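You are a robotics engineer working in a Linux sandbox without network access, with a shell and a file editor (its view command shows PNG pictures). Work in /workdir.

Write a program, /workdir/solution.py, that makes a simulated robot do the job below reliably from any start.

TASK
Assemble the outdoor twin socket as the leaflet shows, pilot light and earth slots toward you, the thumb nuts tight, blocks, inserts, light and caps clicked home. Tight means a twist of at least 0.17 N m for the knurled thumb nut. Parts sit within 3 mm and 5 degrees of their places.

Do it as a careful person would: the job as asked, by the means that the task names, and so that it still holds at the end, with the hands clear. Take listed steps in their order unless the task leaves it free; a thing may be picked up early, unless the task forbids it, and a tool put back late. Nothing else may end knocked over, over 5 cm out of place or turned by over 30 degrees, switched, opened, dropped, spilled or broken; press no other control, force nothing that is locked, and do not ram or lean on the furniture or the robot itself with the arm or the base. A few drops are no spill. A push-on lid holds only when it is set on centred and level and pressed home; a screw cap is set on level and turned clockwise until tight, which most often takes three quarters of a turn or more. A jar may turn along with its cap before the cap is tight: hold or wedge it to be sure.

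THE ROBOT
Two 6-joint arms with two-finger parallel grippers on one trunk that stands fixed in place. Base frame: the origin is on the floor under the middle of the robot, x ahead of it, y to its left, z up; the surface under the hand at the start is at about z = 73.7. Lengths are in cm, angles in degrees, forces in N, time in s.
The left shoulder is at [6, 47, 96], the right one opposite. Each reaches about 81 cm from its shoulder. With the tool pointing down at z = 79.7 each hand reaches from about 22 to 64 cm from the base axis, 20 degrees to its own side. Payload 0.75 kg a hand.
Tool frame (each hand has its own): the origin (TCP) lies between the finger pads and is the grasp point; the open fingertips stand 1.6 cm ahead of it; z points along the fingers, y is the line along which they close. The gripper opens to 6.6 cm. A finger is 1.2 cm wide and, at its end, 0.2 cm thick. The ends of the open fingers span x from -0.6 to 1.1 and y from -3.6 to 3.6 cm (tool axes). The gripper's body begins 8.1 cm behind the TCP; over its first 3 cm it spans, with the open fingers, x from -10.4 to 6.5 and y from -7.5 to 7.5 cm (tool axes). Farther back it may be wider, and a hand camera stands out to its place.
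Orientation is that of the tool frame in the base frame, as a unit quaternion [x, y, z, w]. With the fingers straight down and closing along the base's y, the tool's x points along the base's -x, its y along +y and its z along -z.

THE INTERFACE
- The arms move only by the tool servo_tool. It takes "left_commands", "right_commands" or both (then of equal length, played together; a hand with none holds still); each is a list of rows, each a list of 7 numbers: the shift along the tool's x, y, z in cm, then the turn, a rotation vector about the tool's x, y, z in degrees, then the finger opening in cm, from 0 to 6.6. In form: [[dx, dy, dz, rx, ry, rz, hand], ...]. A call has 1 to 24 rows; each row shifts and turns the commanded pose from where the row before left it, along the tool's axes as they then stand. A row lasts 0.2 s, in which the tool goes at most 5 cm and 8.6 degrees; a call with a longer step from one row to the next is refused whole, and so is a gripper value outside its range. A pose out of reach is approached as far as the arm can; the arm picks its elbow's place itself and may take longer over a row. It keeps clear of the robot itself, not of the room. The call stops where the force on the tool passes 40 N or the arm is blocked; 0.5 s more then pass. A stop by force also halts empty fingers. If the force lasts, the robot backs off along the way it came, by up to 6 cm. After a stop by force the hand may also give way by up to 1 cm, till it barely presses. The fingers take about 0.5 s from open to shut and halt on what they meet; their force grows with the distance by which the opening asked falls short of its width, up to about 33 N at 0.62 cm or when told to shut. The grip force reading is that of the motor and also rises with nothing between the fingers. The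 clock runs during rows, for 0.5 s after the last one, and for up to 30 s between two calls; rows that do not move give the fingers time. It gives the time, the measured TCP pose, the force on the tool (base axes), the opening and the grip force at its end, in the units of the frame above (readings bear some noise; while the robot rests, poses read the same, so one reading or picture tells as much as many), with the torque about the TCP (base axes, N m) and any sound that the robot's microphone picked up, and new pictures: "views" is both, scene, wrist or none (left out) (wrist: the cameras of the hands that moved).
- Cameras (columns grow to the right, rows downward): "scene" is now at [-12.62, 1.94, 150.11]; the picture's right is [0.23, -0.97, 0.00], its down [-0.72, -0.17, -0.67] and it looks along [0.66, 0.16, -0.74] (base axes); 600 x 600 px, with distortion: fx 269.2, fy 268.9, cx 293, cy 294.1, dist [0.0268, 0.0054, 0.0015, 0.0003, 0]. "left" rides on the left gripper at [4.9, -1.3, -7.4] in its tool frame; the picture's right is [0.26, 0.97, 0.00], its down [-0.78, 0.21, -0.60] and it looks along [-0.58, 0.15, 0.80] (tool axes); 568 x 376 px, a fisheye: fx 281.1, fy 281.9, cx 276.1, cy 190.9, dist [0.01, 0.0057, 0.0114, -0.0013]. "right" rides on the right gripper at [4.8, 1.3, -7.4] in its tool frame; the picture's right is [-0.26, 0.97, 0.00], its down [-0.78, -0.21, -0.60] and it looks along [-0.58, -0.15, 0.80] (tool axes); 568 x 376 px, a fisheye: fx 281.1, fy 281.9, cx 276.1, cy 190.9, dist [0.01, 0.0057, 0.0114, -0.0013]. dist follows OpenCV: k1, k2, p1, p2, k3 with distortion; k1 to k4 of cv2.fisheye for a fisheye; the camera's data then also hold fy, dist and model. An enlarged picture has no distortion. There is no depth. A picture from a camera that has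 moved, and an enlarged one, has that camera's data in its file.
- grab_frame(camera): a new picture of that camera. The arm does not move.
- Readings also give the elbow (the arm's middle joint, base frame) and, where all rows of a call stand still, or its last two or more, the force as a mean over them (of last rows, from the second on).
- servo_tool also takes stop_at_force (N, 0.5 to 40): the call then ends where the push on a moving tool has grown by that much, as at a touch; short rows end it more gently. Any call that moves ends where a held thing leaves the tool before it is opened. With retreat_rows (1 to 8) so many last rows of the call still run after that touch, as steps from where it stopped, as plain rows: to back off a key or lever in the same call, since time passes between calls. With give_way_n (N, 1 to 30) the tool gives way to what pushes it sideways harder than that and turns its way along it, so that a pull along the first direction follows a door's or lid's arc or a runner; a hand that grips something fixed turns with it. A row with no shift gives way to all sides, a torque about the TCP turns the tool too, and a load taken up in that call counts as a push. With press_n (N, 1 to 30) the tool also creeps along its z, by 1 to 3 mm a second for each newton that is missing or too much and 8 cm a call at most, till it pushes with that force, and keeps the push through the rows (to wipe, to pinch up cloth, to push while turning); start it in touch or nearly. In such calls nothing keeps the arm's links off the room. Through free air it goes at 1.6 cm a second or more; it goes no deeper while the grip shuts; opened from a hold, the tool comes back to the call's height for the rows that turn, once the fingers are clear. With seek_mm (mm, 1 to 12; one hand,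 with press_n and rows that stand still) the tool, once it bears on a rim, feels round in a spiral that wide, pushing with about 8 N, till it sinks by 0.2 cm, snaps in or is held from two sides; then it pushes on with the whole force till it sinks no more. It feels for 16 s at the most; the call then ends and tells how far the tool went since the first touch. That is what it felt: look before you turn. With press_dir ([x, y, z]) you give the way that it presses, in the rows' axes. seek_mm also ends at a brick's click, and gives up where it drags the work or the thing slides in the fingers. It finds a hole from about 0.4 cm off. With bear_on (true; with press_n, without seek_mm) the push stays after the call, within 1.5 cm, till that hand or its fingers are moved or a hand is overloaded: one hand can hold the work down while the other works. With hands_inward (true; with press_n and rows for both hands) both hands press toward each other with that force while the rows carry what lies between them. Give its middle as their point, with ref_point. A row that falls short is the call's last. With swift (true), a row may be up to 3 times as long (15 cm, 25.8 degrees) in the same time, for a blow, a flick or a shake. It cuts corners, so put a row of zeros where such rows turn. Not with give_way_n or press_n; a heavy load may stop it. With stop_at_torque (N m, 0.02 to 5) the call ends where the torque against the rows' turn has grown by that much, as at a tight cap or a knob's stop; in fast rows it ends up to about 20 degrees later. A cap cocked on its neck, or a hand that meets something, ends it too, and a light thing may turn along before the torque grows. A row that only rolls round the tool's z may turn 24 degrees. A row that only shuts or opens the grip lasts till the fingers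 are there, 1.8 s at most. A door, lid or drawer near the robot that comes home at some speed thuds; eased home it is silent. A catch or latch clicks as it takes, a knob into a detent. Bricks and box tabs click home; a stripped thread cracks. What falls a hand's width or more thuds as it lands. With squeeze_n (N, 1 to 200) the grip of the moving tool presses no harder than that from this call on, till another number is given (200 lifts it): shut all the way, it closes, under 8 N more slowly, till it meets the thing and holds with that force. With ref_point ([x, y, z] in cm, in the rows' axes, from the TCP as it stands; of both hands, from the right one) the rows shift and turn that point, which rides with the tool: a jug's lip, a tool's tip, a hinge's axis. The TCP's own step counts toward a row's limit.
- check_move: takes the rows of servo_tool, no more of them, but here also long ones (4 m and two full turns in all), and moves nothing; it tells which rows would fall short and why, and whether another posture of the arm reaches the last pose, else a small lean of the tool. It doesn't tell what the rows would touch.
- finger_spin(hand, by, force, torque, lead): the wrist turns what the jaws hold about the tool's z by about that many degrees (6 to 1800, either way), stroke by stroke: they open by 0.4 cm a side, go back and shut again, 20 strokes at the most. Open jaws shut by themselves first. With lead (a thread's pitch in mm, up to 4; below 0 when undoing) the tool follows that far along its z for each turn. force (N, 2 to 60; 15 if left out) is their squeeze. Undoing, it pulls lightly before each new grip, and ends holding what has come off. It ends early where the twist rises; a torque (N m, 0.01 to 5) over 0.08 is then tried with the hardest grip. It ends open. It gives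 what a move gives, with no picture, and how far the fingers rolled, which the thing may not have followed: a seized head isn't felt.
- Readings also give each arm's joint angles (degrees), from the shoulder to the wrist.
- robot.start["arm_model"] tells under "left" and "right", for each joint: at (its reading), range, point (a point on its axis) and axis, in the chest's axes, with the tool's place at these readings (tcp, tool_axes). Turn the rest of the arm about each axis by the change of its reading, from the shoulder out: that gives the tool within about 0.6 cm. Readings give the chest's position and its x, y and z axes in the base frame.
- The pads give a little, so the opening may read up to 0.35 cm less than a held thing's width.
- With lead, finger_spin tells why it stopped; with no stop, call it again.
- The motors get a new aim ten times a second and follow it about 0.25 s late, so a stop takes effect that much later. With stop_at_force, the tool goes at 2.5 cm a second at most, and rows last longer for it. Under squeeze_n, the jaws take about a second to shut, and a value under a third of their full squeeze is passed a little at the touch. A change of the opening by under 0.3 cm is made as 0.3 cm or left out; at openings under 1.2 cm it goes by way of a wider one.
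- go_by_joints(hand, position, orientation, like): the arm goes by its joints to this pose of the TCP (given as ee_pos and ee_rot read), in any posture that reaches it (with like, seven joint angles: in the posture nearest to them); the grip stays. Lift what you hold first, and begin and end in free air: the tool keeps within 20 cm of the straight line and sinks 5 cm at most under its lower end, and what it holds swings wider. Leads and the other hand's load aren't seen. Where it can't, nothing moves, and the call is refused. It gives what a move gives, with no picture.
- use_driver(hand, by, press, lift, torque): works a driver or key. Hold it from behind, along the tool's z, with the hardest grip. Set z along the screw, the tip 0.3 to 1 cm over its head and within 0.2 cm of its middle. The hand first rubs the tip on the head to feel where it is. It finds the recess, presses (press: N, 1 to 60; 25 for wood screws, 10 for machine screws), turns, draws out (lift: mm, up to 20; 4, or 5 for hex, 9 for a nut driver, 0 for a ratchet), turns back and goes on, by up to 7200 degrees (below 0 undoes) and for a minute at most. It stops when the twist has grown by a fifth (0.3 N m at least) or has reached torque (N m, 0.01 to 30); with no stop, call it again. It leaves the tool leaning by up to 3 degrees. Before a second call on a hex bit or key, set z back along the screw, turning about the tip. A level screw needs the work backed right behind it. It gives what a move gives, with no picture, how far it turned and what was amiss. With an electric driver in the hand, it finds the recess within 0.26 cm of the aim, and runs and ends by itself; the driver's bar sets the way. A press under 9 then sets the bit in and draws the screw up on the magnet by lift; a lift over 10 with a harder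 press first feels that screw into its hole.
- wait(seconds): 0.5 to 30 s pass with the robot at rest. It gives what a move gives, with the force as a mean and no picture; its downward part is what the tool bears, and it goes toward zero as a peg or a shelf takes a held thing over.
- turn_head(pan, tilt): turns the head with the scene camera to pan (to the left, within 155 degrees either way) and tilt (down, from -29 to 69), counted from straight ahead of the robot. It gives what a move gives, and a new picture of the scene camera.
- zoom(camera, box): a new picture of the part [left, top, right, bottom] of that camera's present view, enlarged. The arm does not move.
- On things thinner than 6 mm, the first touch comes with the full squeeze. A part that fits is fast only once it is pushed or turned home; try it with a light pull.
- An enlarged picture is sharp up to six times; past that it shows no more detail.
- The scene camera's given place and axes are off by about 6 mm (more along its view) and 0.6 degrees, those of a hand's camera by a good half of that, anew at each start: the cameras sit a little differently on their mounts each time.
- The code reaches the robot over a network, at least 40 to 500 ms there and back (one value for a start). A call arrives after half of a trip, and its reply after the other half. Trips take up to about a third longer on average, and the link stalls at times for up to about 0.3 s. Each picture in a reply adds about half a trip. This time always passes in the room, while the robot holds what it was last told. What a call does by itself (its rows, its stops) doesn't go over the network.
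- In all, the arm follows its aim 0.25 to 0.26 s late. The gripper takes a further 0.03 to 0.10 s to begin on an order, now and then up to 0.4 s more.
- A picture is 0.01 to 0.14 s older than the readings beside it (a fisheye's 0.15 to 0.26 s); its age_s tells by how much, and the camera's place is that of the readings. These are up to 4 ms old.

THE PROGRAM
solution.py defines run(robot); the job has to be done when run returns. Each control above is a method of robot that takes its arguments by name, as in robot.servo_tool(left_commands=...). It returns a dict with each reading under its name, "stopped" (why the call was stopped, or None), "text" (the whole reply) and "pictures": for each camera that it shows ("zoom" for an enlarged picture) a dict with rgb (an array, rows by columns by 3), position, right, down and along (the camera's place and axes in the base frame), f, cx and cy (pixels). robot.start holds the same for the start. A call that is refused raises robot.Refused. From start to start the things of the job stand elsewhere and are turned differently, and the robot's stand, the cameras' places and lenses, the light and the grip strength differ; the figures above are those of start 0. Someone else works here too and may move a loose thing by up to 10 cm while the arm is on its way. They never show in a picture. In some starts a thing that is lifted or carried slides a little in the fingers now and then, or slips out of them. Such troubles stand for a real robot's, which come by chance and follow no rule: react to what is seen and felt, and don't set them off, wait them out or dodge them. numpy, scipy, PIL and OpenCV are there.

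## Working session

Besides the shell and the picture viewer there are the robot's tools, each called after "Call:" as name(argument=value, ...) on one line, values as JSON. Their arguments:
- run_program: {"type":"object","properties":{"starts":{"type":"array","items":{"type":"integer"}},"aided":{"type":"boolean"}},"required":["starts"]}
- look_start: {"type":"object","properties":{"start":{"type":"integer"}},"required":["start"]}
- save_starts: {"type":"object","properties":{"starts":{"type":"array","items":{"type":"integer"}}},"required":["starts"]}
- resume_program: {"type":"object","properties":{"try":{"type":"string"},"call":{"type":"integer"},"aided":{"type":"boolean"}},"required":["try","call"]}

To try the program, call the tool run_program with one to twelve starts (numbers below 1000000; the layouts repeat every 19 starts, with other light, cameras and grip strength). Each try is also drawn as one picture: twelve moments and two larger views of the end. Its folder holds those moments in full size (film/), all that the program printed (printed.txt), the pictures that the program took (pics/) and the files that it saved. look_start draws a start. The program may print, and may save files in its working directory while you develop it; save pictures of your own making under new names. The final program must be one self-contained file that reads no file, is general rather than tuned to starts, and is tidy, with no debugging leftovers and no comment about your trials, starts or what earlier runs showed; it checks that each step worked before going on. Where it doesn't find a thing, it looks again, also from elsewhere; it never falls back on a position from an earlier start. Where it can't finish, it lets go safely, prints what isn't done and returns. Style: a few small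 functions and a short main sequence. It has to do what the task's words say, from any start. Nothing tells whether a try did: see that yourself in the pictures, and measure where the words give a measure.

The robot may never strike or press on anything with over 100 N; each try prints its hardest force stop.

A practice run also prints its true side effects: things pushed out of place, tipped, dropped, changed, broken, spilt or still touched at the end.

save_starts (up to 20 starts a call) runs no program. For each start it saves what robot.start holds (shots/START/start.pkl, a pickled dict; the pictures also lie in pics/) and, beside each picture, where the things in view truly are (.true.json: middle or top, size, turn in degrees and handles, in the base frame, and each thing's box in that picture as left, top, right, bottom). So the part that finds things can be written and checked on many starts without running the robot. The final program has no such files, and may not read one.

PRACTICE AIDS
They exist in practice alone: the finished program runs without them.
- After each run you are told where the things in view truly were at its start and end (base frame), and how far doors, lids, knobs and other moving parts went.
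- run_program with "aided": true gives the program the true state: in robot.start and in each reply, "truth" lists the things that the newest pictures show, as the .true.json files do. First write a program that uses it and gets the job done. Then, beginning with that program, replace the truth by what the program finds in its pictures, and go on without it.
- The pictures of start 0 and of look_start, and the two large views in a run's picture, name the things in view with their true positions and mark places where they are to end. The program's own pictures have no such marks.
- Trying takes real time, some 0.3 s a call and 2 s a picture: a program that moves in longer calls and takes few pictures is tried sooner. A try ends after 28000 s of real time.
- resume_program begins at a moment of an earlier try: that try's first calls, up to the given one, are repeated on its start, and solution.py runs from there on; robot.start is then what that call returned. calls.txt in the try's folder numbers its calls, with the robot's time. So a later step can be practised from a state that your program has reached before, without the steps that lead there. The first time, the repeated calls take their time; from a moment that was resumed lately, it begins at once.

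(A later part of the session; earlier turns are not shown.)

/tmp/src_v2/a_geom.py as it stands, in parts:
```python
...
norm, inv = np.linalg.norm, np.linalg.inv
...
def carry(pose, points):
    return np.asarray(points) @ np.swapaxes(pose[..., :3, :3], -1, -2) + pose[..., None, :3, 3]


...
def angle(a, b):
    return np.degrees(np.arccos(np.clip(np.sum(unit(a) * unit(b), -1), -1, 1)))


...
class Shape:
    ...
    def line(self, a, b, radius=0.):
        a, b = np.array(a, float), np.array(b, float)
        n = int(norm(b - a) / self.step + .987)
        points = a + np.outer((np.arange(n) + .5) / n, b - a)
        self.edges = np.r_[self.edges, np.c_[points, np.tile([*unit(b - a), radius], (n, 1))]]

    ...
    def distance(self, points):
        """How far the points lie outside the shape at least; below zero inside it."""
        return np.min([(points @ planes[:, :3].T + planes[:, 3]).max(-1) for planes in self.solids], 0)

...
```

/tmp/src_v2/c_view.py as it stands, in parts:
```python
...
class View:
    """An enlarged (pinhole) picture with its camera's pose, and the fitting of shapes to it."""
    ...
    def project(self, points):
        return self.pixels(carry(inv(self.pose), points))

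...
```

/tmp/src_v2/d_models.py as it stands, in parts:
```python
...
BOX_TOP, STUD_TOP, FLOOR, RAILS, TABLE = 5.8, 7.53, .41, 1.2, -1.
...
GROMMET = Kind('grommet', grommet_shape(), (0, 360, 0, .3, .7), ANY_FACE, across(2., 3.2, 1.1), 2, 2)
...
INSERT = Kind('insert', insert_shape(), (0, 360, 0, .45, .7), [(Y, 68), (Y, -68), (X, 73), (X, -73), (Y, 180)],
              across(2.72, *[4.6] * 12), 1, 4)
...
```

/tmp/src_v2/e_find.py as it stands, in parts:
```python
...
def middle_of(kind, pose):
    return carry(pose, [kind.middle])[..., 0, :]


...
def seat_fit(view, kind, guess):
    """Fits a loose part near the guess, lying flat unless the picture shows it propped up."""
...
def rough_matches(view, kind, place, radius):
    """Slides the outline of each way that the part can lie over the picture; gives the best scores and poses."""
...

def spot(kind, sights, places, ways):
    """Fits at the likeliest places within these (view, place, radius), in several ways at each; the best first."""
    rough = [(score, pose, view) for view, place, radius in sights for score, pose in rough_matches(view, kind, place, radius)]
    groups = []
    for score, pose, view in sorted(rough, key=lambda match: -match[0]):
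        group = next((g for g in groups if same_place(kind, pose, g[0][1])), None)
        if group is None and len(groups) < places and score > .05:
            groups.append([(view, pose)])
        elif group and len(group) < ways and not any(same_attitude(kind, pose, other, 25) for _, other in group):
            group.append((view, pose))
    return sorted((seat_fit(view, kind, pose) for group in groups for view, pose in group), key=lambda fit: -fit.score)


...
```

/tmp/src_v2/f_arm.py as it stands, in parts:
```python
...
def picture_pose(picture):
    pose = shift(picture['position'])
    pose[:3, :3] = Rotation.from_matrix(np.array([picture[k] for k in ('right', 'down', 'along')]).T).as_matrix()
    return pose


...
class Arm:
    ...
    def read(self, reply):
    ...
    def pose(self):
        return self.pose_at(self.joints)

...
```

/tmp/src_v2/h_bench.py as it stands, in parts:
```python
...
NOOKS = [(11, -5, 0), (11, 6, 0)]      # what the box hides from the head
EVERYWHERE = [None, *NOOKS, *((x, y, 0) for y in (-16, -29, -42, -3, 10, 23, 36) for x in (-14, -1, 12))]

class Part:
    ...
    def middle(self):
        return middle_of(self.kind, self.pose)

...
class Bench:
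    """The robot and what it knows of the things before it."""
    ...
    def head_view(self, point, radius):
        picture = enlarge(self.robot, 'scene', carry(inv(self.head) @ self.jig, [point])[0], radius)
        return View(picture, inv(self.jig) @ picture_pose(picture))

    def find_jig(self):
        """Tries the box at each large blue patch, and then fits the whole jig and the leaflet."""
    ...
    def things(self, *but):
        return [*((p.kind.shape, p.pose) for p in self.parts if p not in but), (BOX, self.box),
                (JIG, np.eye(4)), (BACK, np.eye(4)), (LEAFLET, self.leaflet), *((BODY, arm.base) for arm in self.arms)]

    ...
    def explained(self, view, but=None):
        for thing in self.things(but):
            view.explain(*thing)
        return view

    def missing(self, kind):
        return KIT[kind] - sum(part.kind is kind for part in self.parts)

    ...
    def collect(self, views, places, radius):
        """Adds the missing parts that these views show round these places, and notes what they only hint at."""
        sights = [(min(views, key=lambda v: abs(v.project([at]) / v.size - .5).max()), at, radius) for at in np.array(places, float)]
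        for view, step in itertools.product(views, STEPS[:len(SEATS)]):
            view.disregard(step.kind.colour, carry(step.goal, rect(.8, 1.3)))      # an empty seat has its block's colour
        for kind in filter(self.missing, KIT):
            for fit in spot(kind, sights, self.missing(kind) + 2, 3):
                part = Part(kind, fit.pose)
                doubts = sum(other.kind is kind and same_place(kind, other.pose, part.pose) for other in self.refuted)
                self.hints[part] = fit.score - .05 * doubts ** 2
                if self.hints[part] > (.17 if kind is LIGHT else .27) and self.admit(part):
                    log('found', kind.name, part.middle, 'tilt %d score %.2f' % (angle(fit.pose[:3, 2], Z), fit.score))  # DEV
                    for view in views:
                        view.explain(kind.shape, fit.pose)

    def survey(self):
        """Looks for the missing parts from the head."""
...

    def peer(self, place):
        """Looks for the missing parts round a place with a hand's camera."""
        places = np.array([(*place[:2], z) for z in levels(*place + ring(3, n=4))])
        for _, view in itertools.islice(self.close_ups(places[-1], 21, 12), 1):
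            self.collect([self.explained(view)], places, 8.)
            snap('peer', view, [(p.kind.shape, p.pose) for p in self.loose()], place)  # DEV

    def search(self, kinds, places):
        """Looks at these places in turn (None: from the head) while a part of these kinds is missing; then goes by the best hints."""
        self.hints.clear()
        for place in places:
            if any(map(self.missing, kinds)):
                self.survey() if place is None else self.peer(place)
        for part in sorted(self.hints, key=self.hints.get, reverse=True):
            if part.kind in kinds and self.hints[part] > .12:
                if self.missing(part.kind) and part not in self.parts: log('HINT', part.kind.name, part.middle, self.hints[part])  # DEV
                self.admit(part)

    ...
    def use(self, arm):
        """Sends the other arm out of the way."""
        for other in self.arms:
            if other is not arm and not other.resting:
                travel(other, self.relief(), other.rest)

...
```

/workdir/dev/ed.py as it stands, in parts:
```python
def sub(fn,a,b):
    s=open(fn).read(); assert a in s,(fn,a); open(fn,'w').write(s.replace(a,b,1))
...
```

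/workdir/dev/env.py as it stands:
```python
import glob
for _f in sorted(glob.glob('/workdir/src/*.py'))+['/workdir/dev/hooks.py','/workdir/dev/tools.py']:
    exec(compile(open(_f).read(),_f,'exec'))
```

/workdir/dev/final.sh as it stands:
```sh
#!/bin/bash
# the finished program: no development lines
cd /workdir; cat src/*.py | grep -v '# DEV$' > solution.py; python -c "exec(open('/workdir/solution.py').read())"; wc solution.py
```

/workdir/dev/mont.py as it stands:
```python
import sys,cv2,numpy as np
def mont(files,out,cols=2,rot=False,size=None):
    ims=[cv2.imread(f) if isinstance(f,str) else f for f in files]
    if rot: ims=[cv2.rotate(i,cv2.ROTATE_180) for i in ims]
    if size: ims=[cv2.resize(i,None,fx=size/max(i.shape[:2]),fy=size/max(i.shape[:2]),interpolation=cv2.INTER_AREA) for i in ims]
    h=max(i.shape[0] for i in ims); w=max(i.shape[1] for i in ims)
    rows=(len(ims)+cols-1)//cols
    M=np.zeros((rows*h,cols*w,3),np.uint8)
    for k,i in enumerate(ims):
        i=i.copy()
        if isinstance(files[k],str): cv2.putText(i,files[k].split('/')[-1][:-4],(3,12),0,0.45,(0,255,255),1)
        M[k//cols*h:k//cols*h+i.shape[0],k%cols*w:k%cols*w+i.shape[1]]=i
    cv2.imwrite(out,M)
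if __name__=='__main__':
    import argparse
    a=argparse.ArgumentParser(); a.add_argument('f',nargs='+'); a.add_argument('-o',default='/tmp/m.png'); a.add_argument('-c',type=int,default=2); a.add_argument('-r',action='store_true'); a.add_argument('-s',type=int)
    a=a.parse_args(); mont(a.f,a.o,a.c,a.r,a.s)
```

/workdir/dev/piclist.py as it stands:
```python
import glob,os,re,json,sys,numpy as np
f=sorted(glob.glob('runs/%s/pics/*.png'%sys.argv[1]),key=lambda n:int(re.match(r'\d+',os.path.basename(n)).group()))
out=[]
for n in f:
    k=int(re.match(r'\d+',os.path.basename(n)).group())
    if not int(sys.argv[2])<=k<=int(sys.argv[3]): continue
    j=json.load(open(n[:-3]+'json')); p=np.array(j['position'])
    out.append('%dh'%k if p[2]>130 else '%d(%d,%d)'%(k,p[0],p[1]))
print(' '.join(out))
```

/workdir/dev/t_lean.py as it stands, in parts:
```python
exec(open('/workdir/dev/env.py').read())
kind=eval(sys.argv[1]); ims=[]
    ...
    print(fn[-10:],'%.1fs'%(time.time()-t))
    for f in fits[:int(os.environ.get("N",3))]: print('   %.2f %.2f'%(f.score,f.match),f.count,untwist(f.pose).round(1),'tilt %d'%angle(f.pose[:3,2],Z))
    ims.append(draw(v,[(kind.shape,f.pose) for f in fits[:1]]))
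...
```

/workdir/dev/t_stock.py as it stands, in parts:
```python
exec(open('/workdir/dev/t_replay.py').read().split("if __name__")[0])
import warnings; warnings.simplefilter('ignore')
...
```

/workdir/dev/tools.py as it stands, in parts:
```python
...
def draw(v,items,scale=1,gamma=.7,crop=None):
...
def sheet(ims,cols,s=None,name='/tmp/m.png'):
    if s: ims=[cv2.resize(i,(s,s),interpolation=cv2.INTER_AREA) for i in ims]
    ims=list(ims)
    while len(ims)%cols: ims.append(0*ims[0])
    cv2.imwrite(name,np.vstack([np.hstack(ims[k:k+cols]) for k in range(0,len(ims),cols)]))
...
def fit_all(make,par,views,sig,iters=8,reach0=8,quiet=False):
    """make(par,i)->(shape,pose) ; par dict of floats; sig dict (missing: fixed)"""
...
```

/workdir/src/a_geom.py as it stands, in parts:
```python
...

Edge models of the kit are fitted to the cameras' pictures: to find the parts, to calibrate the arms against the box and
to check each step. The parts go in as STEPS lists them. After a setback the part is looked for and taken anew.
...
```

View /tmp/m.png

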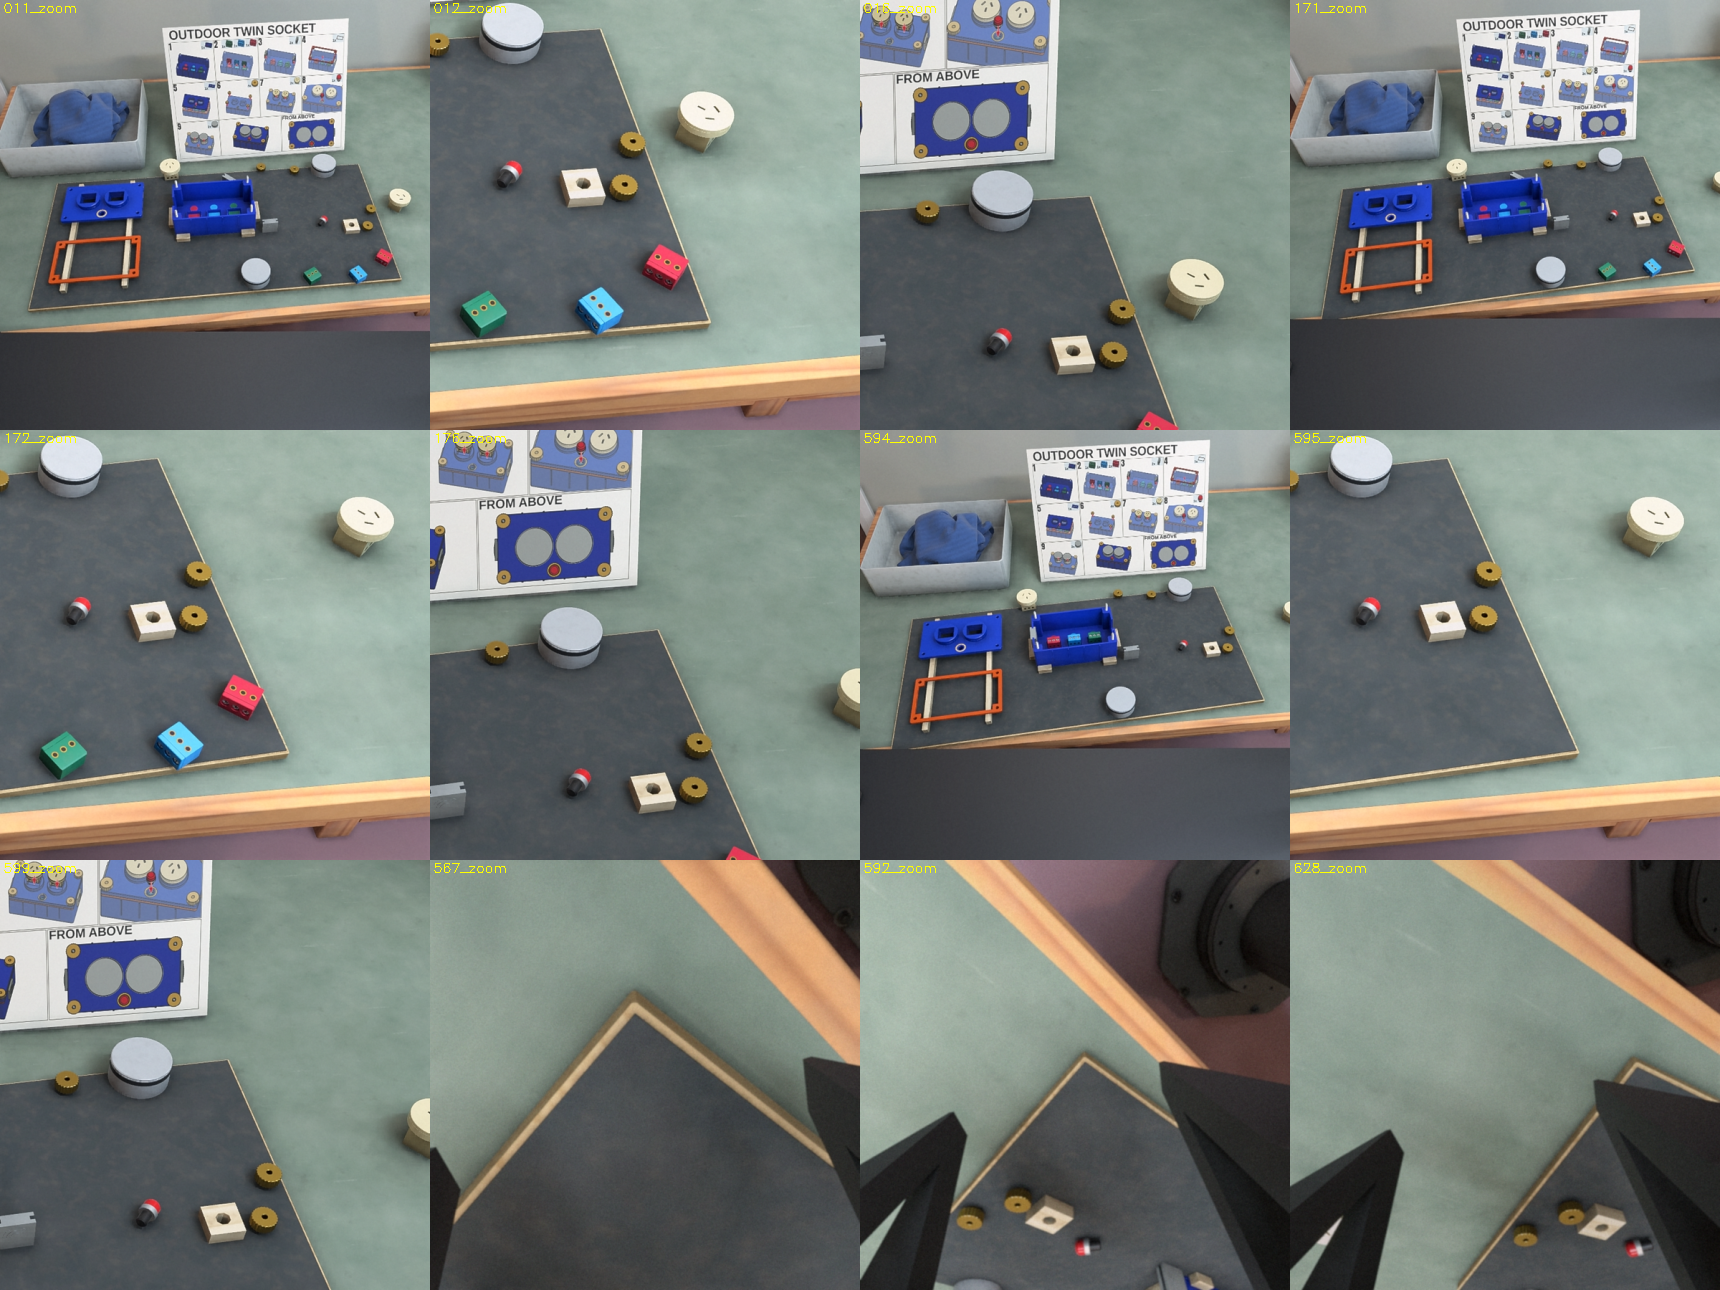

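```bash
cd /workdir; cat > dev/t_replay.py <<'E'
exec(open('/workdir/dev/env.py').read())
import re, json
def pics_of(run):
    f=glob.glob('/workdir/runs/%s/pics/*.png'%run); return {int(re.match(r'\d+',os.path.basename(n)).group()):n for n in f}
def load_pic(n):
    j=json.load(open(n[:-3]+'json')); j['rgb']=cv2.imread(n)[...,::-1].copy(); return j
class StubArm:
    resting=True; rest=None
    def move(s,*a): pass
    def set_base(s,b): s.base=b
class Replay:
    def __init__(s,run,first):
        p=pics_of(run); s.files=[p[k] for k in sorted(p) if k>=first]
    def turn_head(s,**k): return {'pictures':{'scene':load_pic(s.files.pop(0))}}
def enlarge(robot,*a): return load_pic(robot.files.pop(0))
def replay_bench(run,first=4):
    b=Bench.__new__(Bench); b.robot,b.parts,b.refuted,b.hints,b.hold,b.box=Replay(run,first),[],[],{},None,np.eye(4)
    b.arms=[StubArm(),StubArm()]; b.gazes=collections.deque([(0,52)]); b.find_jig(); return b
E
cat > /tmp/t2.py <<'E'
exec(open('/workdir/dev/t_replay.py').read())
b=replay_bench('039_start213'); b.survey()
for p in sorted(b.hints,key=b.hints.get,reverse=True):
    if p.kind is GROMMET: print('%.2f'%b.hints[p],p.middle,'tilt %d'%angle(p.pose[:3,2],Z),[round(s.distance(carry(inv(q),[p.middle]))[0],2) for s,q in b.things()[-6:-4]])
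P=pics_of('039_start213'); ims=[]
for k in (13,17):
    pic=load_pic(P[k]); v=b.explained(View(pic,inv(b.jig)@picture_pose(pic)))
    fits=spot(GROMMET,[(v,np.array([-4.,-11,0]),2.)],1,5)
    for f in fits[:3]: print(k,'%.2f %.2f'%(f.score,f.match),f.count,middle_of(GROMMET,f.pose),'tilt %d'%angle(f.pose[:3,2],Z))
    r=sorted(rough_matches(v,GROMMET,np.array([0.,-13,0]),7.5),key=lambda m:-m[0])
    for s,p in r[:4]: print('   rough %.2f'%s,middle_of(GROMMET,p),p[:3,2])
    u=v.project([(-4,-11,1.5)])[0].astype(int); im=draw(v,[(GROMMET.shape,fits[0].pose)]); ims+= [im[max(u[1]-70,0):u[1]+70,u[0]-70:u[0]+70], v.rgb[max(u[1]-70,0):u[1]+70,u[0]-70:u[0]+70,::-1]]
sheet(ims,4,400)
E
python /tmp/t2.py 2>&1 | cut -c1-150
```

```text
 jig [48.029  6.717 75.402  0.463  0.143  5.738] 0.85 leaflet [ 19.2 -13.   -1.    0.    0.    1. ]
 found panel [ 5.093 24.06   2.163] tilt 0 score 0.40
 found gasket [-10.05   24.002   1.46 ] tilt 0 score 0.51
 found red block [-14.667 -33.567   0.799] tilt 90 score 0.42
 found blue block [-18.187 -27.236   0.822] tilt 90 score 0.40
 found green block [-17.614 -18.249   0.795] tilt 90 score 0.37
 found nut [ -6.492 -32.438   0.658] tilt 0 score 0.50
 found nut [ 13.403 -11.917   0.65 ] tilt 0 score 0.46
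 found nut [ -1.886 -34.438   0.655] tilt 0 score 0.46
 found nut [ 11.804 -19.709   0.657] tilt 0 score 0.46
 found cap [ 12.285 -26.758   1.257] tilt 0 score 0.48
 found cap [-16.269  -7.217   1.261] tilt 0 score 0.47
 found insert [13.385  9.402  1.718] tilt 0 score 0.54
 found insert [ -0.01  -41.338   0.723] tilt 0 score 0.50
 found light [ -4.166 -23.127   0.802] tilt 84 score 0.28
 found grommet [ -4.914 -11.508   1.569] tilt 0 score 0.40
0.40 [ -4.914 -11.508   1.569] tilt 0 [np.float64(3.01), np.float64(1.57)]
0.25 [ -4.915 -11.508   1.57 ] tilt 179 [np.float64(3.01), np.float64(1.57)]
0.24 [ -4.935 -11.568   1.574] tilt 89 [np.float64(3.07), np.float64(1.57)]
0.07 [-11.142  18.014   1.605] tilt 89 [np.float64(9.51), np.float64(0.48)]
0.06 [ 21.607 -33.937   0.594] tilt 89 [np.float64(25.44), np.float64(8.41)]
0.05 [-11.126  18.415   1.638] tilt 90 [np.float64(9.91), np.float64(0.52)]
0.04 [ 20.224 -33.344   0.538] tilt 179 [np.float64(24.84), np.float64(7.02)]
0.03 [-10.901  18.17    1.572] tilt 179 [np.float64(9.67), np.float64(0.45)]
-0.00 [ 21.351 -19.99   -0.45 ] tilt 89 [np.float64(16.35), np.float64(8.15)]
-0.00 [ 21.351 -19.99   -0.45 ] tilt 89 [np.float64(16.35), np.float64(8.15)]
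-0.00 [ 21.14 -19.99  -0.45] tilt 89 [np.float64(16.14), np.float64(7.94)]
-0.00 [ 21.999 -34.397   0.54 ] tilt 0 [np.float64(25.9), np.float64(8.8)]
13 0.19 0.58 137 [ -5.134 -10.069   1.537] tilt 0
13 0.19 0.53 168 [ -4.665 -10.078   0.578] tilt 89
13 0.13 0.57 159 [ -4.768 -10.093   1.75 ] tilt 166
   rough 0.11 [ -3.952 -11.96    0.55 ] [1. 0. 0.]
   rough 0.10 [-2.288 -9.672  1.54 ] [ 0.  0. -1.]
   rough 0.10 [ -0.208 -10.92    0.55 ] [-0. -1.  0.]
   rough 0.09 [ -4.16  -10.504   0.55 ] [-0. -1.  0.]
17 0.23 0.63 147 [ -4.92  -10.032   1.623] tilt 89
17 0.17 0.62 140 [ -4.964 -10.086   1.649] tilt 6
17 0.15 0.47 198 [ -4.948 -10.144   1.597] tilt 179
   rough 0.12 [ -3.952 -11.336   0.55 ] [1. 0. 0.]
   rough 0.10 [ -3.952 -11.752   0.55 ] [-0. -1.  0.]
   rough 0.10 [ -3.952 -11.752   0.55 ] [0. 1. 0.]
   rough 0.10 [-2.496 -9.672  1.54 ] [ 0.  0. -1.]
```

View /tmp/m.png

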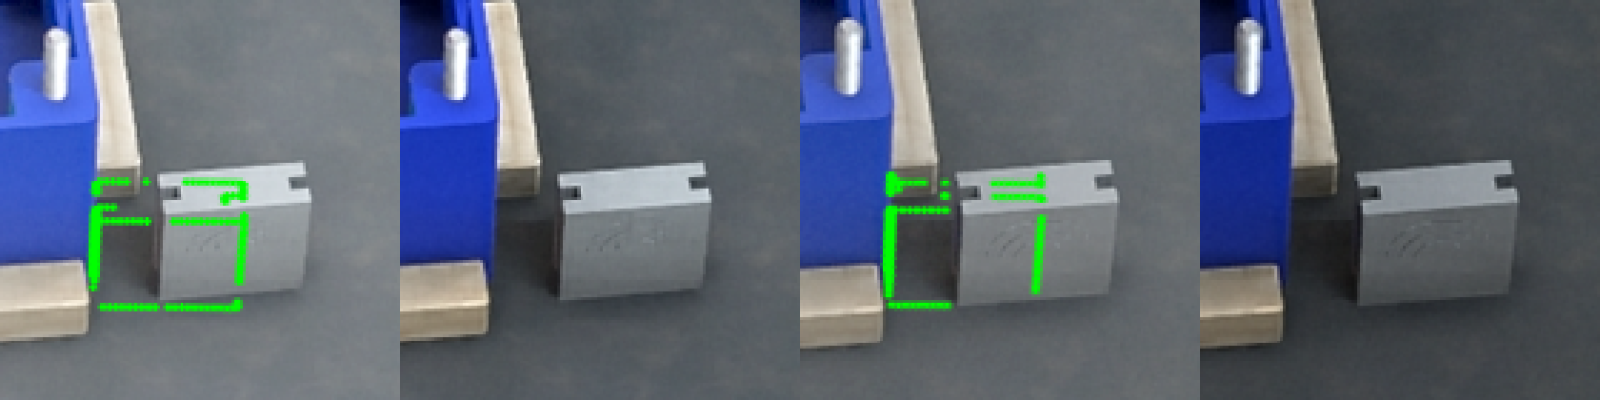

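```bash
cd /workdir; cat > /tmp/t2.py <<'E'
exec(open('/workdir/dev/t_replay.py').read())
b=replay_bench('039_start213',164); b.survey()
for p in sorted(b.hints,key=b.hints.get,reverse=True):
    if p.kind in (GROMMET,INSERT) and b.hints[p]>.08: print(p.kind.name,'%.2f'%b.hints[p],p.middle,'tilt %d'%angle(p.pose[:3,2],Z))
E
python /tmp/t2.py 2>&1 | cut -c1-150;  P=runs/039_start213/pics; python dev/mont.py $(for n in 301 313 318 330 343 353 359 370 1153 1158; do ls $P/${n}_*.png; done) -c 5 -s 340
```

```text
 jig [44.971  7.26  75.433  0.49   0.131  9.099] 0.85 leaflet [ 21.2 -15.   -1.    0.    0.   -2. ]
 found panel [ 5.219 23.989  2.161] tilt 0 score 0.41
 found gasket [-10.012  24.007   1.447] tilt 0 score 0.52
 found red block [-14.558 -33.614   0.815] tilt 90 score 0.44
 found blue block [-18.084 -27.299   0.817] tilt 90 score 0.42
 found green block [-17.544 -18.279   0.801] tilt 90 score 0.37
 found nut [ -6.382 -32.477   0.652] tilt 0 score 0.52
 found nut [ -1.757 -34.478   0.638] tilt 0 score 0.47
 found nut [ 13.411 -11.931   0.651] tilt 0 score 0.47
 found nut [ 11.831 -19.717   0.663] tilt 0 score 0.45
 found cap [-16.234  -7.228   1.26 ] tilt 0 score 0.49
 found cap [ 12.348 -26.775   1.261] tilt 0 score 0.49
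 found insert [13.386  9.41   1.713] tilt 0 score 0.55
 found insert [-11.978  28.27    1.845] tilt 68 score 0.27
 found light [ -4.11  -23.13    0.793] tilt 84 score 0.34
insert 0.55 [13.386  9.41   1.713] tilt 0
insert 0.51 [13.411  9.422  1.687] tilt 0
insert 0.38 [13.385  9.411  1.712] tilt 0
insert 0.27 [-11.978  28.27    1.845] tilt 68
grommet 0.23 [ -4.882 -11.496   1.551] tilt 179
grommet 0.21 [ -4.921 -11.547   1.582] tilt 89
grommet 0.17 [ -4.278 -11.836   0.484] tilt 90
insert 0.14 [-12.703  16.906   3.155] tilt 73
grommet 0.14 [ 21.986 -22.12   -0.482] tilt 89
insert 0.12 [-12.785  16.956   3.196] tilt 73
insert 0.11 [-12.777  28.031   3.034] tilt 68
grommet 0.10 [ 22.545 -22.136  -0.559] tilt 89
grommet 0.10 [22.69   4.373 -0.429] tilt 90
grommet 0.09 [22.981  5.804  0.652] tilt 90
insert 0.08 [ -3.923 -11.201   1.681] tilt 179
```

View /tmp/m.png

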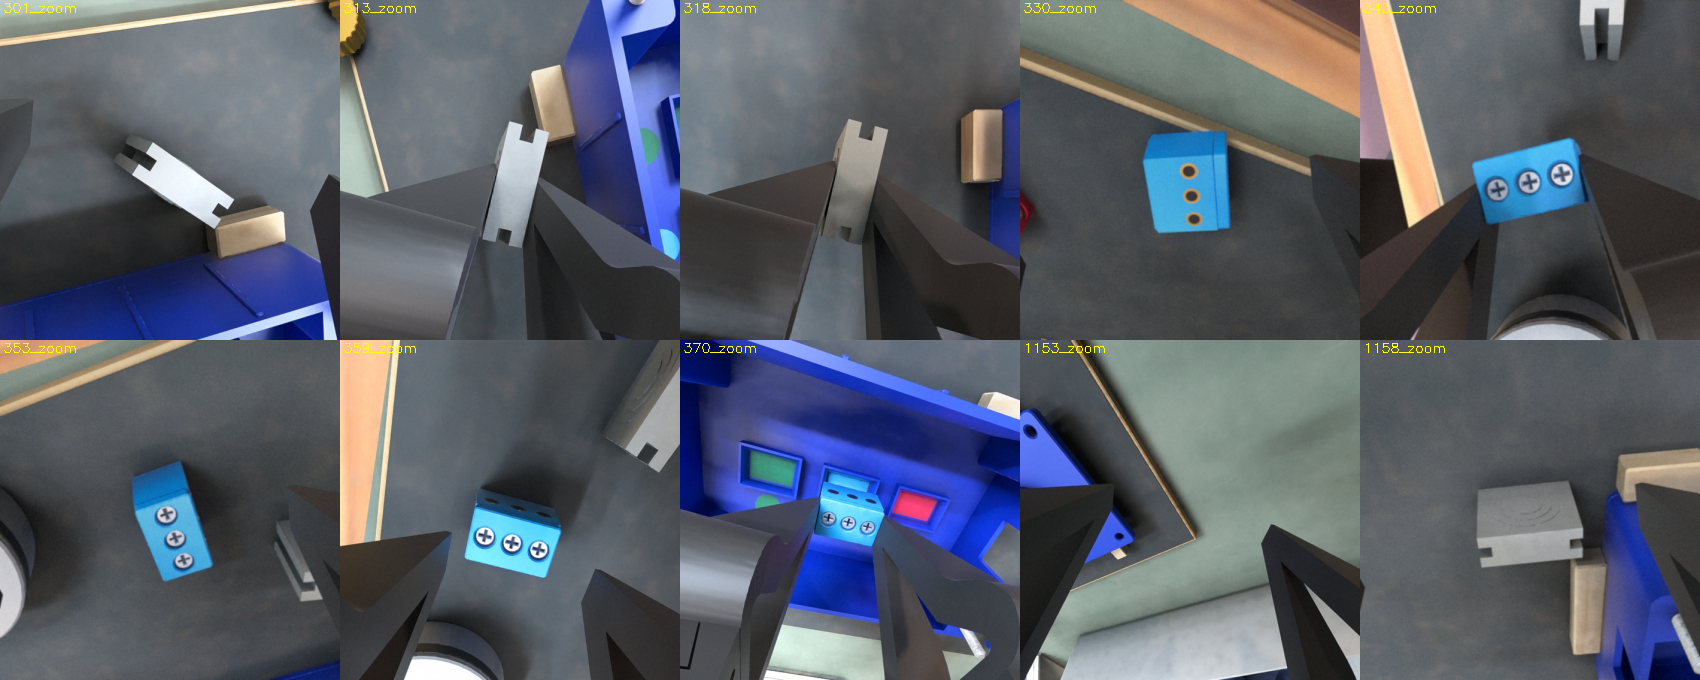

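```bash
cd /workdir; python dev/piclist.py 039_start215 70 260; cat > /tmp/t3.py <<'E'
exec(open('/workdir/dev/t_replay.py').read())
ims=[]
for run in ('039_start215','038_start209','038_start211','037_start203'):
    b=replay_bench(run); pic=load_pic(pics_of(run)[4]); v=View(pic,inv(b.jig)@picture_pose(pic))
    xs=np.arange(35,-30,-1/6); ys=np.arange(-20,-90,-1/6); g=np.stack([*np.meshgrid(xs,ys,indexing='ij'),np.full((len(xs),len(ys)),-1.)],-1)
    u=v.project(g.reshape(-1,3)).reshape(len(xs),len(ys),2).astype('f4'); im=cv2.remap(v.rgb[...,::-1].copy(),u,None,cv2.INTER_CUBIC)
    for y in (-40,-50,-60,-70): cv2.line(im,((-20-y)*6,0),((-20-y)*6,400),(0,0,255),1); cv2.putText(im,str(y),((-20-y)*6,385),0,.4,(0,0,255))
    for x in (20,0,-20): cv2.line(im,(0,(35-x)*6),(500,(35-x)*6),(0,0,255),1)
    ims.append(im)
sheet(ims,4)
E
python /tmp/t3.py
```

```text
72(51,-9) 76(44,0) 82h 83h 84h 86h 87h 88h 89h 90h 91h 92h 93h 94h 95h 96h 97h 98h 102(56,16) 105h 106h 107h 108h 109h 110h 111h 112h 113h 118(50,13) 124h 125h 126h 127h 128h 129h 130h 131h 132h 133h 134h 135h 136h 137h 138h 139h 143(54,13) 146h 147h 148h 149h 150h 151h 152h 153h 154h 159(59,8) 165h 166h 167h 168h 169h 170h 171h 172h 173h 174h 175h 176h 177h 178h 179h 180h 184(53,15) 189h 190h 191h 192h 193h 194h 195h 196h 197h 201(24,-35) 206(28,-31) 212(28,-31) 215(53,-32) 225(42,-33) 228(44,-26) 233(44,-26) 238(44,5) 241(44,4) 250(44,4) 254(22,-18) 257(28,-19)
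 jig [43.619  2.28  74.099 -0.346 -0.139 -1.396] 0.82 leaflet [ 22.4 -11.   -1.    0.    0.   10. ]
 jig [45.029 18.348 73.037  0.448  0.413  3.311] 0.88 leaflet [22. -7. -1.  0.  0. -8.]
 jig [50.672 -1.281 74.15  -0.528  0.264 -7.354] 0.87 leaflet [ 20. -12.  -1.   0.   0.   9.]
 jig [49.432  1.604 75.12   0.023  0.135  4.284] 0.85 leaflet [ 21.6 -13.   -1.    0.    0.    7. ]
```

View /tmp/m.png

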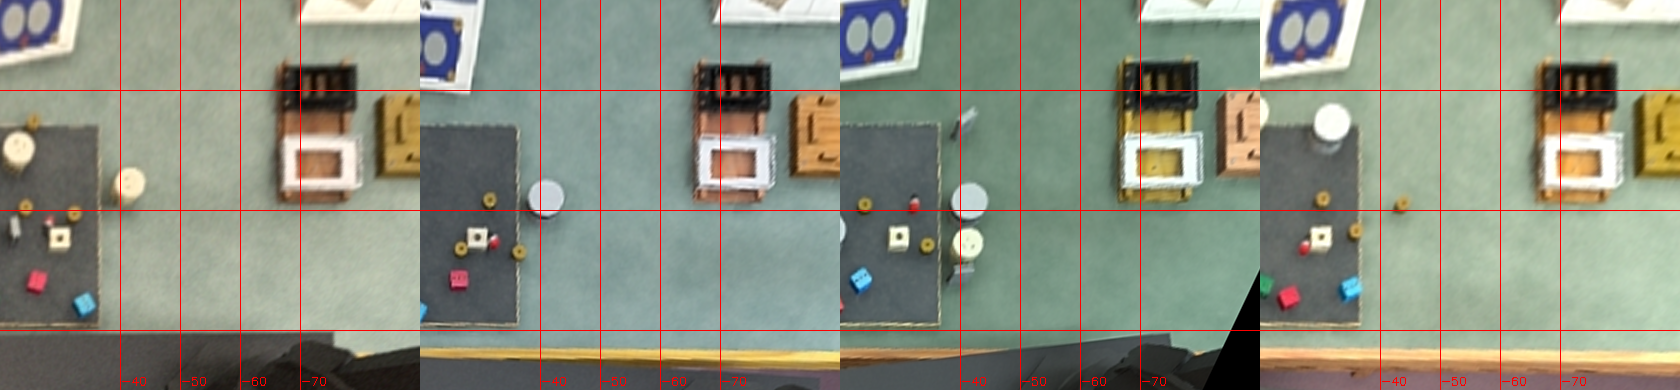

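```bash
cd /workdir; cat > /tmp/t2.py <<'E'
exec(open('/workdir/dev/t_replay.py').read())
b=replay_bench('039_start215'); b.survey()
for p in sorted(b.hints,key=b.hints.get,reverse=True):
    if p.kind in (GROMMET,) and b.hints[p]>.08: print(p.kind.name,'%.2f'%b.hints[p],p.middle,'tilt %d'%angle(p.pose[:3,2],Z))
E
python /tmp/t2.py 2>&1 | cut -c1-150 | tail -12;  P=runs/039_start215/pics; python dev/mont.py $(for n in 017 018 076 102 118 143 159 184; do ls $P/${n}_*.png; done) -c 4 -s 400
```

```text
 found grommet [ -5.517 -21.438   1.577] tilt 0 score 0.39
grommet 0.47 [11.729 -1.431  1.548] tilt 0
grommet 0.39 [ -5.517 -21.438   1.577] tilt 0
grommet 0.38 [11.684 -1.432  1.598] tilt 90
grommet 0.33 [11.73  -1.43   1.548] tilt 179
grommet 0.25 [ -5.511 -21.44    1.578] tilt 179
grommet 0.21 [ -5.6   -21.439   1.586] tilt 89
grommet 0.13 [-3.043 20.69   0.517] tilt 90
grommet 0.13 [-3.056 20.567  0.535] tilt 89
grommet 0.13 [-3.609 20.206  1.774] tilt 89
grommet 0.11 [-12.434  20.544   0.535] tilt 89
grommet 0.10 [-13.177  20.17    1.738] tilt 89
```

View /tmp/m.png

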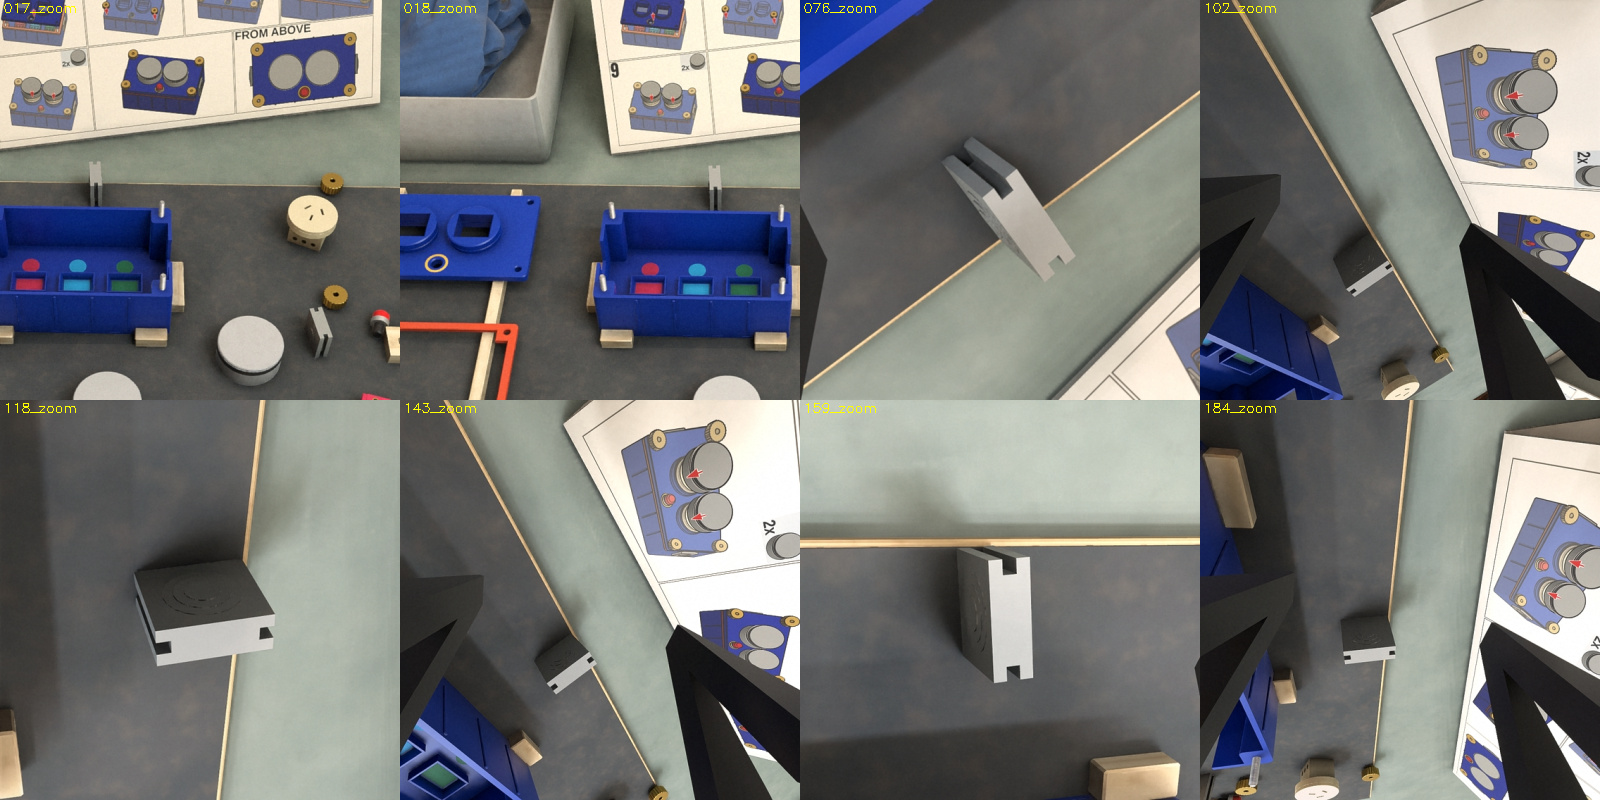

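```bash
cd /workdir; python - <<'E'
exec(open('dev/ed.py').read())
h='src/h_bench.py'
sub(h,'''EVERYWHERE = [None, *NOOKS, *((x''','''OUTSKIRTS = [(0, -51, TABLE), (14, -51, TABLE), (-14, -51, TABLE), (24, -48, TABLE)]      # the bare table beside the mat
EVERYWHERE = [None, *NOOKS, *OUTSKIRTS, *((x''')
sub(h,'''    def peer(self, place):''','''    def glance(self, place):
        """Looks for the missing parts round a place from the head."""
        self.use(None)
        self.collect([self.explained(self.head_view(place, 17))], [place], 7.5)

    def peer(self, place):''')
sub(h,'''self.survey() if place is None else self.peer(place)''','''self.survey() if place is None else (self.glance if place in OUTSKIRTS else self.peer)(place)''')
sub(h,'''            for fit in spot(kind, sights, self.missing(kind) + 2, 3):''','''            for fit in spot(kind, sights, self.missing(kind) + 2, 3):''')
e='src/e_find.py'
sub(e,'''    return sorted((seat_fit(view, kind, pose) for group in groups for view, pose in group), key=lambda fit: -fit.score)
''','''    return sorted((fit for group in groups for fit in fit_all(kind, group)), key=lambda fit: -fit.score)
''')
sub(e,'''def spot(kind, sights''','''def fit_all(kind, guesses):
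    """Fits for these (view, pose) guesses of one part. A grommet has much the same outline on each edge, so all are tried."""
    fits = [(seat_fit(view, kind, pose), view) for view, pose in guesses]
    best, view = max(fits, key=lambda pair: pair[0].score)
    others = best.pose @ kind.lookalikes[:3] if kind is GROMMET and best.score > .12 else []
    return [fit for fit, _ in fits] + [seat_fit(view, kind, pose) for pose in others]


def spot(kind, sights''')
E
cat > /tmp/t2.py <<'E'
exec(open('/workdir/dev/t_replay.py').read())
b=replay_bench('039_start213',164); t=time.time(); b.survey(); print(time.time()-t)
for p in sorted(b.hints,key=b.hints.get,reverse=True):
    if p.kind in (GROMMET,) and b.hints[p]>.1: print(p.kind.name,'%.2f'%b.hints[p],p.middle,'tilt %d'%angle(p.pose[:3,2],Z))
b.parts=[p for p in b.parts if not (p.kind is INSERT and p.middle[1]>20)]
b.robot.files=[pics_of('039_start213')[172]]; b.glance(OUTSKIRTS[0])
E
python /tmp/t2.py 2>&1 | cut -c1-150 | tail -14; dev/build.sh 0
```

```text
    b=replay_bench('039_start213',164); t=time.time(); b.survey(); print(time.time()-t)
                                                       ~~~~~~~~^^
  File "/workdir/src/h_bench.py", line 112, in survey
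    self.collect(views, [(x, y, 0) for x in (-14, 0, 14) for y in range(-41, 40, 14)], 7.5)
    ~~~~~~~~~~~~^^^^^^^^^^^^^^^^^^^^^^^^^^^^^^^^^^^^^^^^^^^^^^^^^^^^^^^^^^^^^^^^^^^^^^^^^^^
  File "/workdir/src/h_bench.py", line 96, in collect
    for fit in spot(kind, sights, self.missing(kind) + 2, 3):
               ~~~~^^^^^^^^^^^^^^^^^^^^^^^^^^^^^^^^^^^^^^^^^
  File "/workdir/src/e_find.py", line 143, in spot
    return sorted((fit for group in groups for fit in fit_all(kind, group)), key=lambda fit: -fit.score)
  File "/workdir/src/e_find.py", line 143, in <genexpr>
    return sorted((fit for group in groups for fit in fit_all(kind, group)), key=lambda fit: -fit.score)
                                                      ~~~~~~~^^^^^^^^^^^^^
TypeError: fit_all() missing 2 required positional arguments: 'views' and 'sig'
```

Call:
run_program(starts=[215], aided=true)

```text
start 215: the program ran to its end; ended at 128 s after 60 calls; force stops 0; side effects: none; picture: runs/040_start215/film.png
truly, at the start (base frame, cm): orange gasket middle [34.1, 27.8, 75.7], turned -91.0 degrees; blue socket panel middle [49.1, 27.5, 76.5], turned -91.0 degrees; grey cable grommet middle [37.6, -17.7, 75.8], turned 99.0 degrees; grey cable grommet middle [55.2, 2.0, 75.8], turned -87.0 degrees; red terminal block middle [29.9, -21.4, 75.1], turned 163.0 degrees; blue terminal block middle [26.1, -28.9, 75.1], turned 27.0 degrees; green terminal block middle [27.0, -13.4, 75.1], turned -125.0 degrees; knurled thumb nut middle [55.9, -21.5, 74.9], turned 80.0 degrees; knurled thumb nut middle [27.1, -6.0, 74.9], turned 77.0 degrees; knurled thumb nut middle [41.9, -19.9, 74.9], turned -101.0 degrees; knurled thumb nut middle [40.8, -27.6, 74.9], turned 56.0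 degrees; cream socket insert middle [44.7, -36.1, 75.0], turned 8.0 degrees; grey weather cap middle [35.9, -11.5, 75.5], turned 82.0 degrees; cream socket insert middle [49.8, -18.4, 76.0], turned -116.0 degrees; grey weather cap middle [30.2, 0.8, 75.5], turned -150.0 degrees; red pilot light middle [39.1, -23.4, 75.1], turned -19.0 degrees
truly, at the end (base frame, cm): orange gasket middle [34.1, 27.8, 75.7], turned -91.0 degrees; blue socket panel middle [49.1, 27.5, 76.5], turned -91.0 degrees; grey cable grommet middle [37.6, -17.7, 75.8], turned 99.0 degrees; grey cable grommet middle [55.2, 2.0, 75.8], turned -87.0 degrees; red terminal block middle [29.9, -21.4, 75.1], turned 163.0 degrees; blue terminal block middle [26.1, -28.9, 75.1], turned 27.0 degrees; green terminal block middle [27.0, -13.4, 75.1], turned -125.0 degrees; knurled thumb nut middle [55.9, -21.5, 74.9], turned 80.0 degrees; knurled thumb nut middle [27.1, -6.0, 74.9], turned 77.0 degrees; knurled thumb nut middle [41.9, -19.9, 74.9], turned -101.0 degrees; knurled thumb nut middle [40.8, -27.6, 74.9], turned 56.0 degrees; cream socket insert middle [44.7, -36.1, 75.0], turned 8.0 degrees; grey weather cap middle [35.9, -11.5, 75.5], turned 82.0 degrees; cream socket insert middle [49.8, -18.4, 76.0], turned -116.0 degrees; grey weather cap middle [30.2, 0.8, 75.5], turned -150.0 degrees; red pilot light middle [39.1, -23.4, 75.1], turned -19.0 degrees
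```

```bash
cd /workdir; sed -i 's/fit_all/fits_for/g' src/e_find.py; python /tmp/t2.py 2>&1 | cut -c1-150 | tail -14; dev/lg.sh 040_start215 . 'fingers|_box|found' | head -30
```

```text
 found insert [13.386  9.41   1.713] tilt 0 score 0.55
 found insert [-11.978  28.27    1.845] tilt 68 score 0.27
 found light [ -4.11  -23.13    0.793] tilt 84 score 0.34
 found grommet [ -4.891 -11.492   1.562] tilt 0 score 0.37
34.7029242515564
grommet 0.37 [ -4.891 -11.492   1.562] tilt 0
grommet 0.23 [ -4.882 -11.496   1.551] tilt 179
grommet 0.22 [ -4.919 -11.546   1.579] tilt 89
grommet 0.21 [ -4.921 -11.547   1.582] tilt 89
grommet 0.21 [ -4.916 -11.548   1.576] tilt 90
grommet 0.17 [ -4.278 -11.836   0.484] tilt 90
grommet 0.14 [ 21.986 -22.12   -0.482] tilt 89
grommet 0.10 [ 22.68  -22.141  -0.32 ] tilt 89
 found insert [  1.266 -50.769   0.704] tilt 0 score 0.48
[9 9] jig [43.61 2.28 74.09 -0.34 -0.13 -1.39] 0.83 leaflet [22.4 -11. -1. 0. 0. 10.]
[38 79] calibrated left [43.63 3.53 74.12 -0.04 0.04 -1.55] [-0.41 0.12 0.26 0.71 -1.23 -0.02] [0.21 0.28 0.22 0.13 0.09 0.01]
[59 122] calibrated right [43.06 3.53 74.49 -0.09 -0.05 -1.66] [-0.57 -0.58 0.36 1.37 1.6 0.92] [-0.47 0.29 0.06 -0.15 -0.13 -0.27]
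[59 122] threatened [] [np.float64(4.401905770736201)]
[59 122] seat costs [np.float64(0.5), np.float64(1.0)]
[59 122] seat costs [np.float64(0.3), np.float64(2.7)]
[59 122] seat costs [np.float64(0.8), np.float64(1.8)]
```

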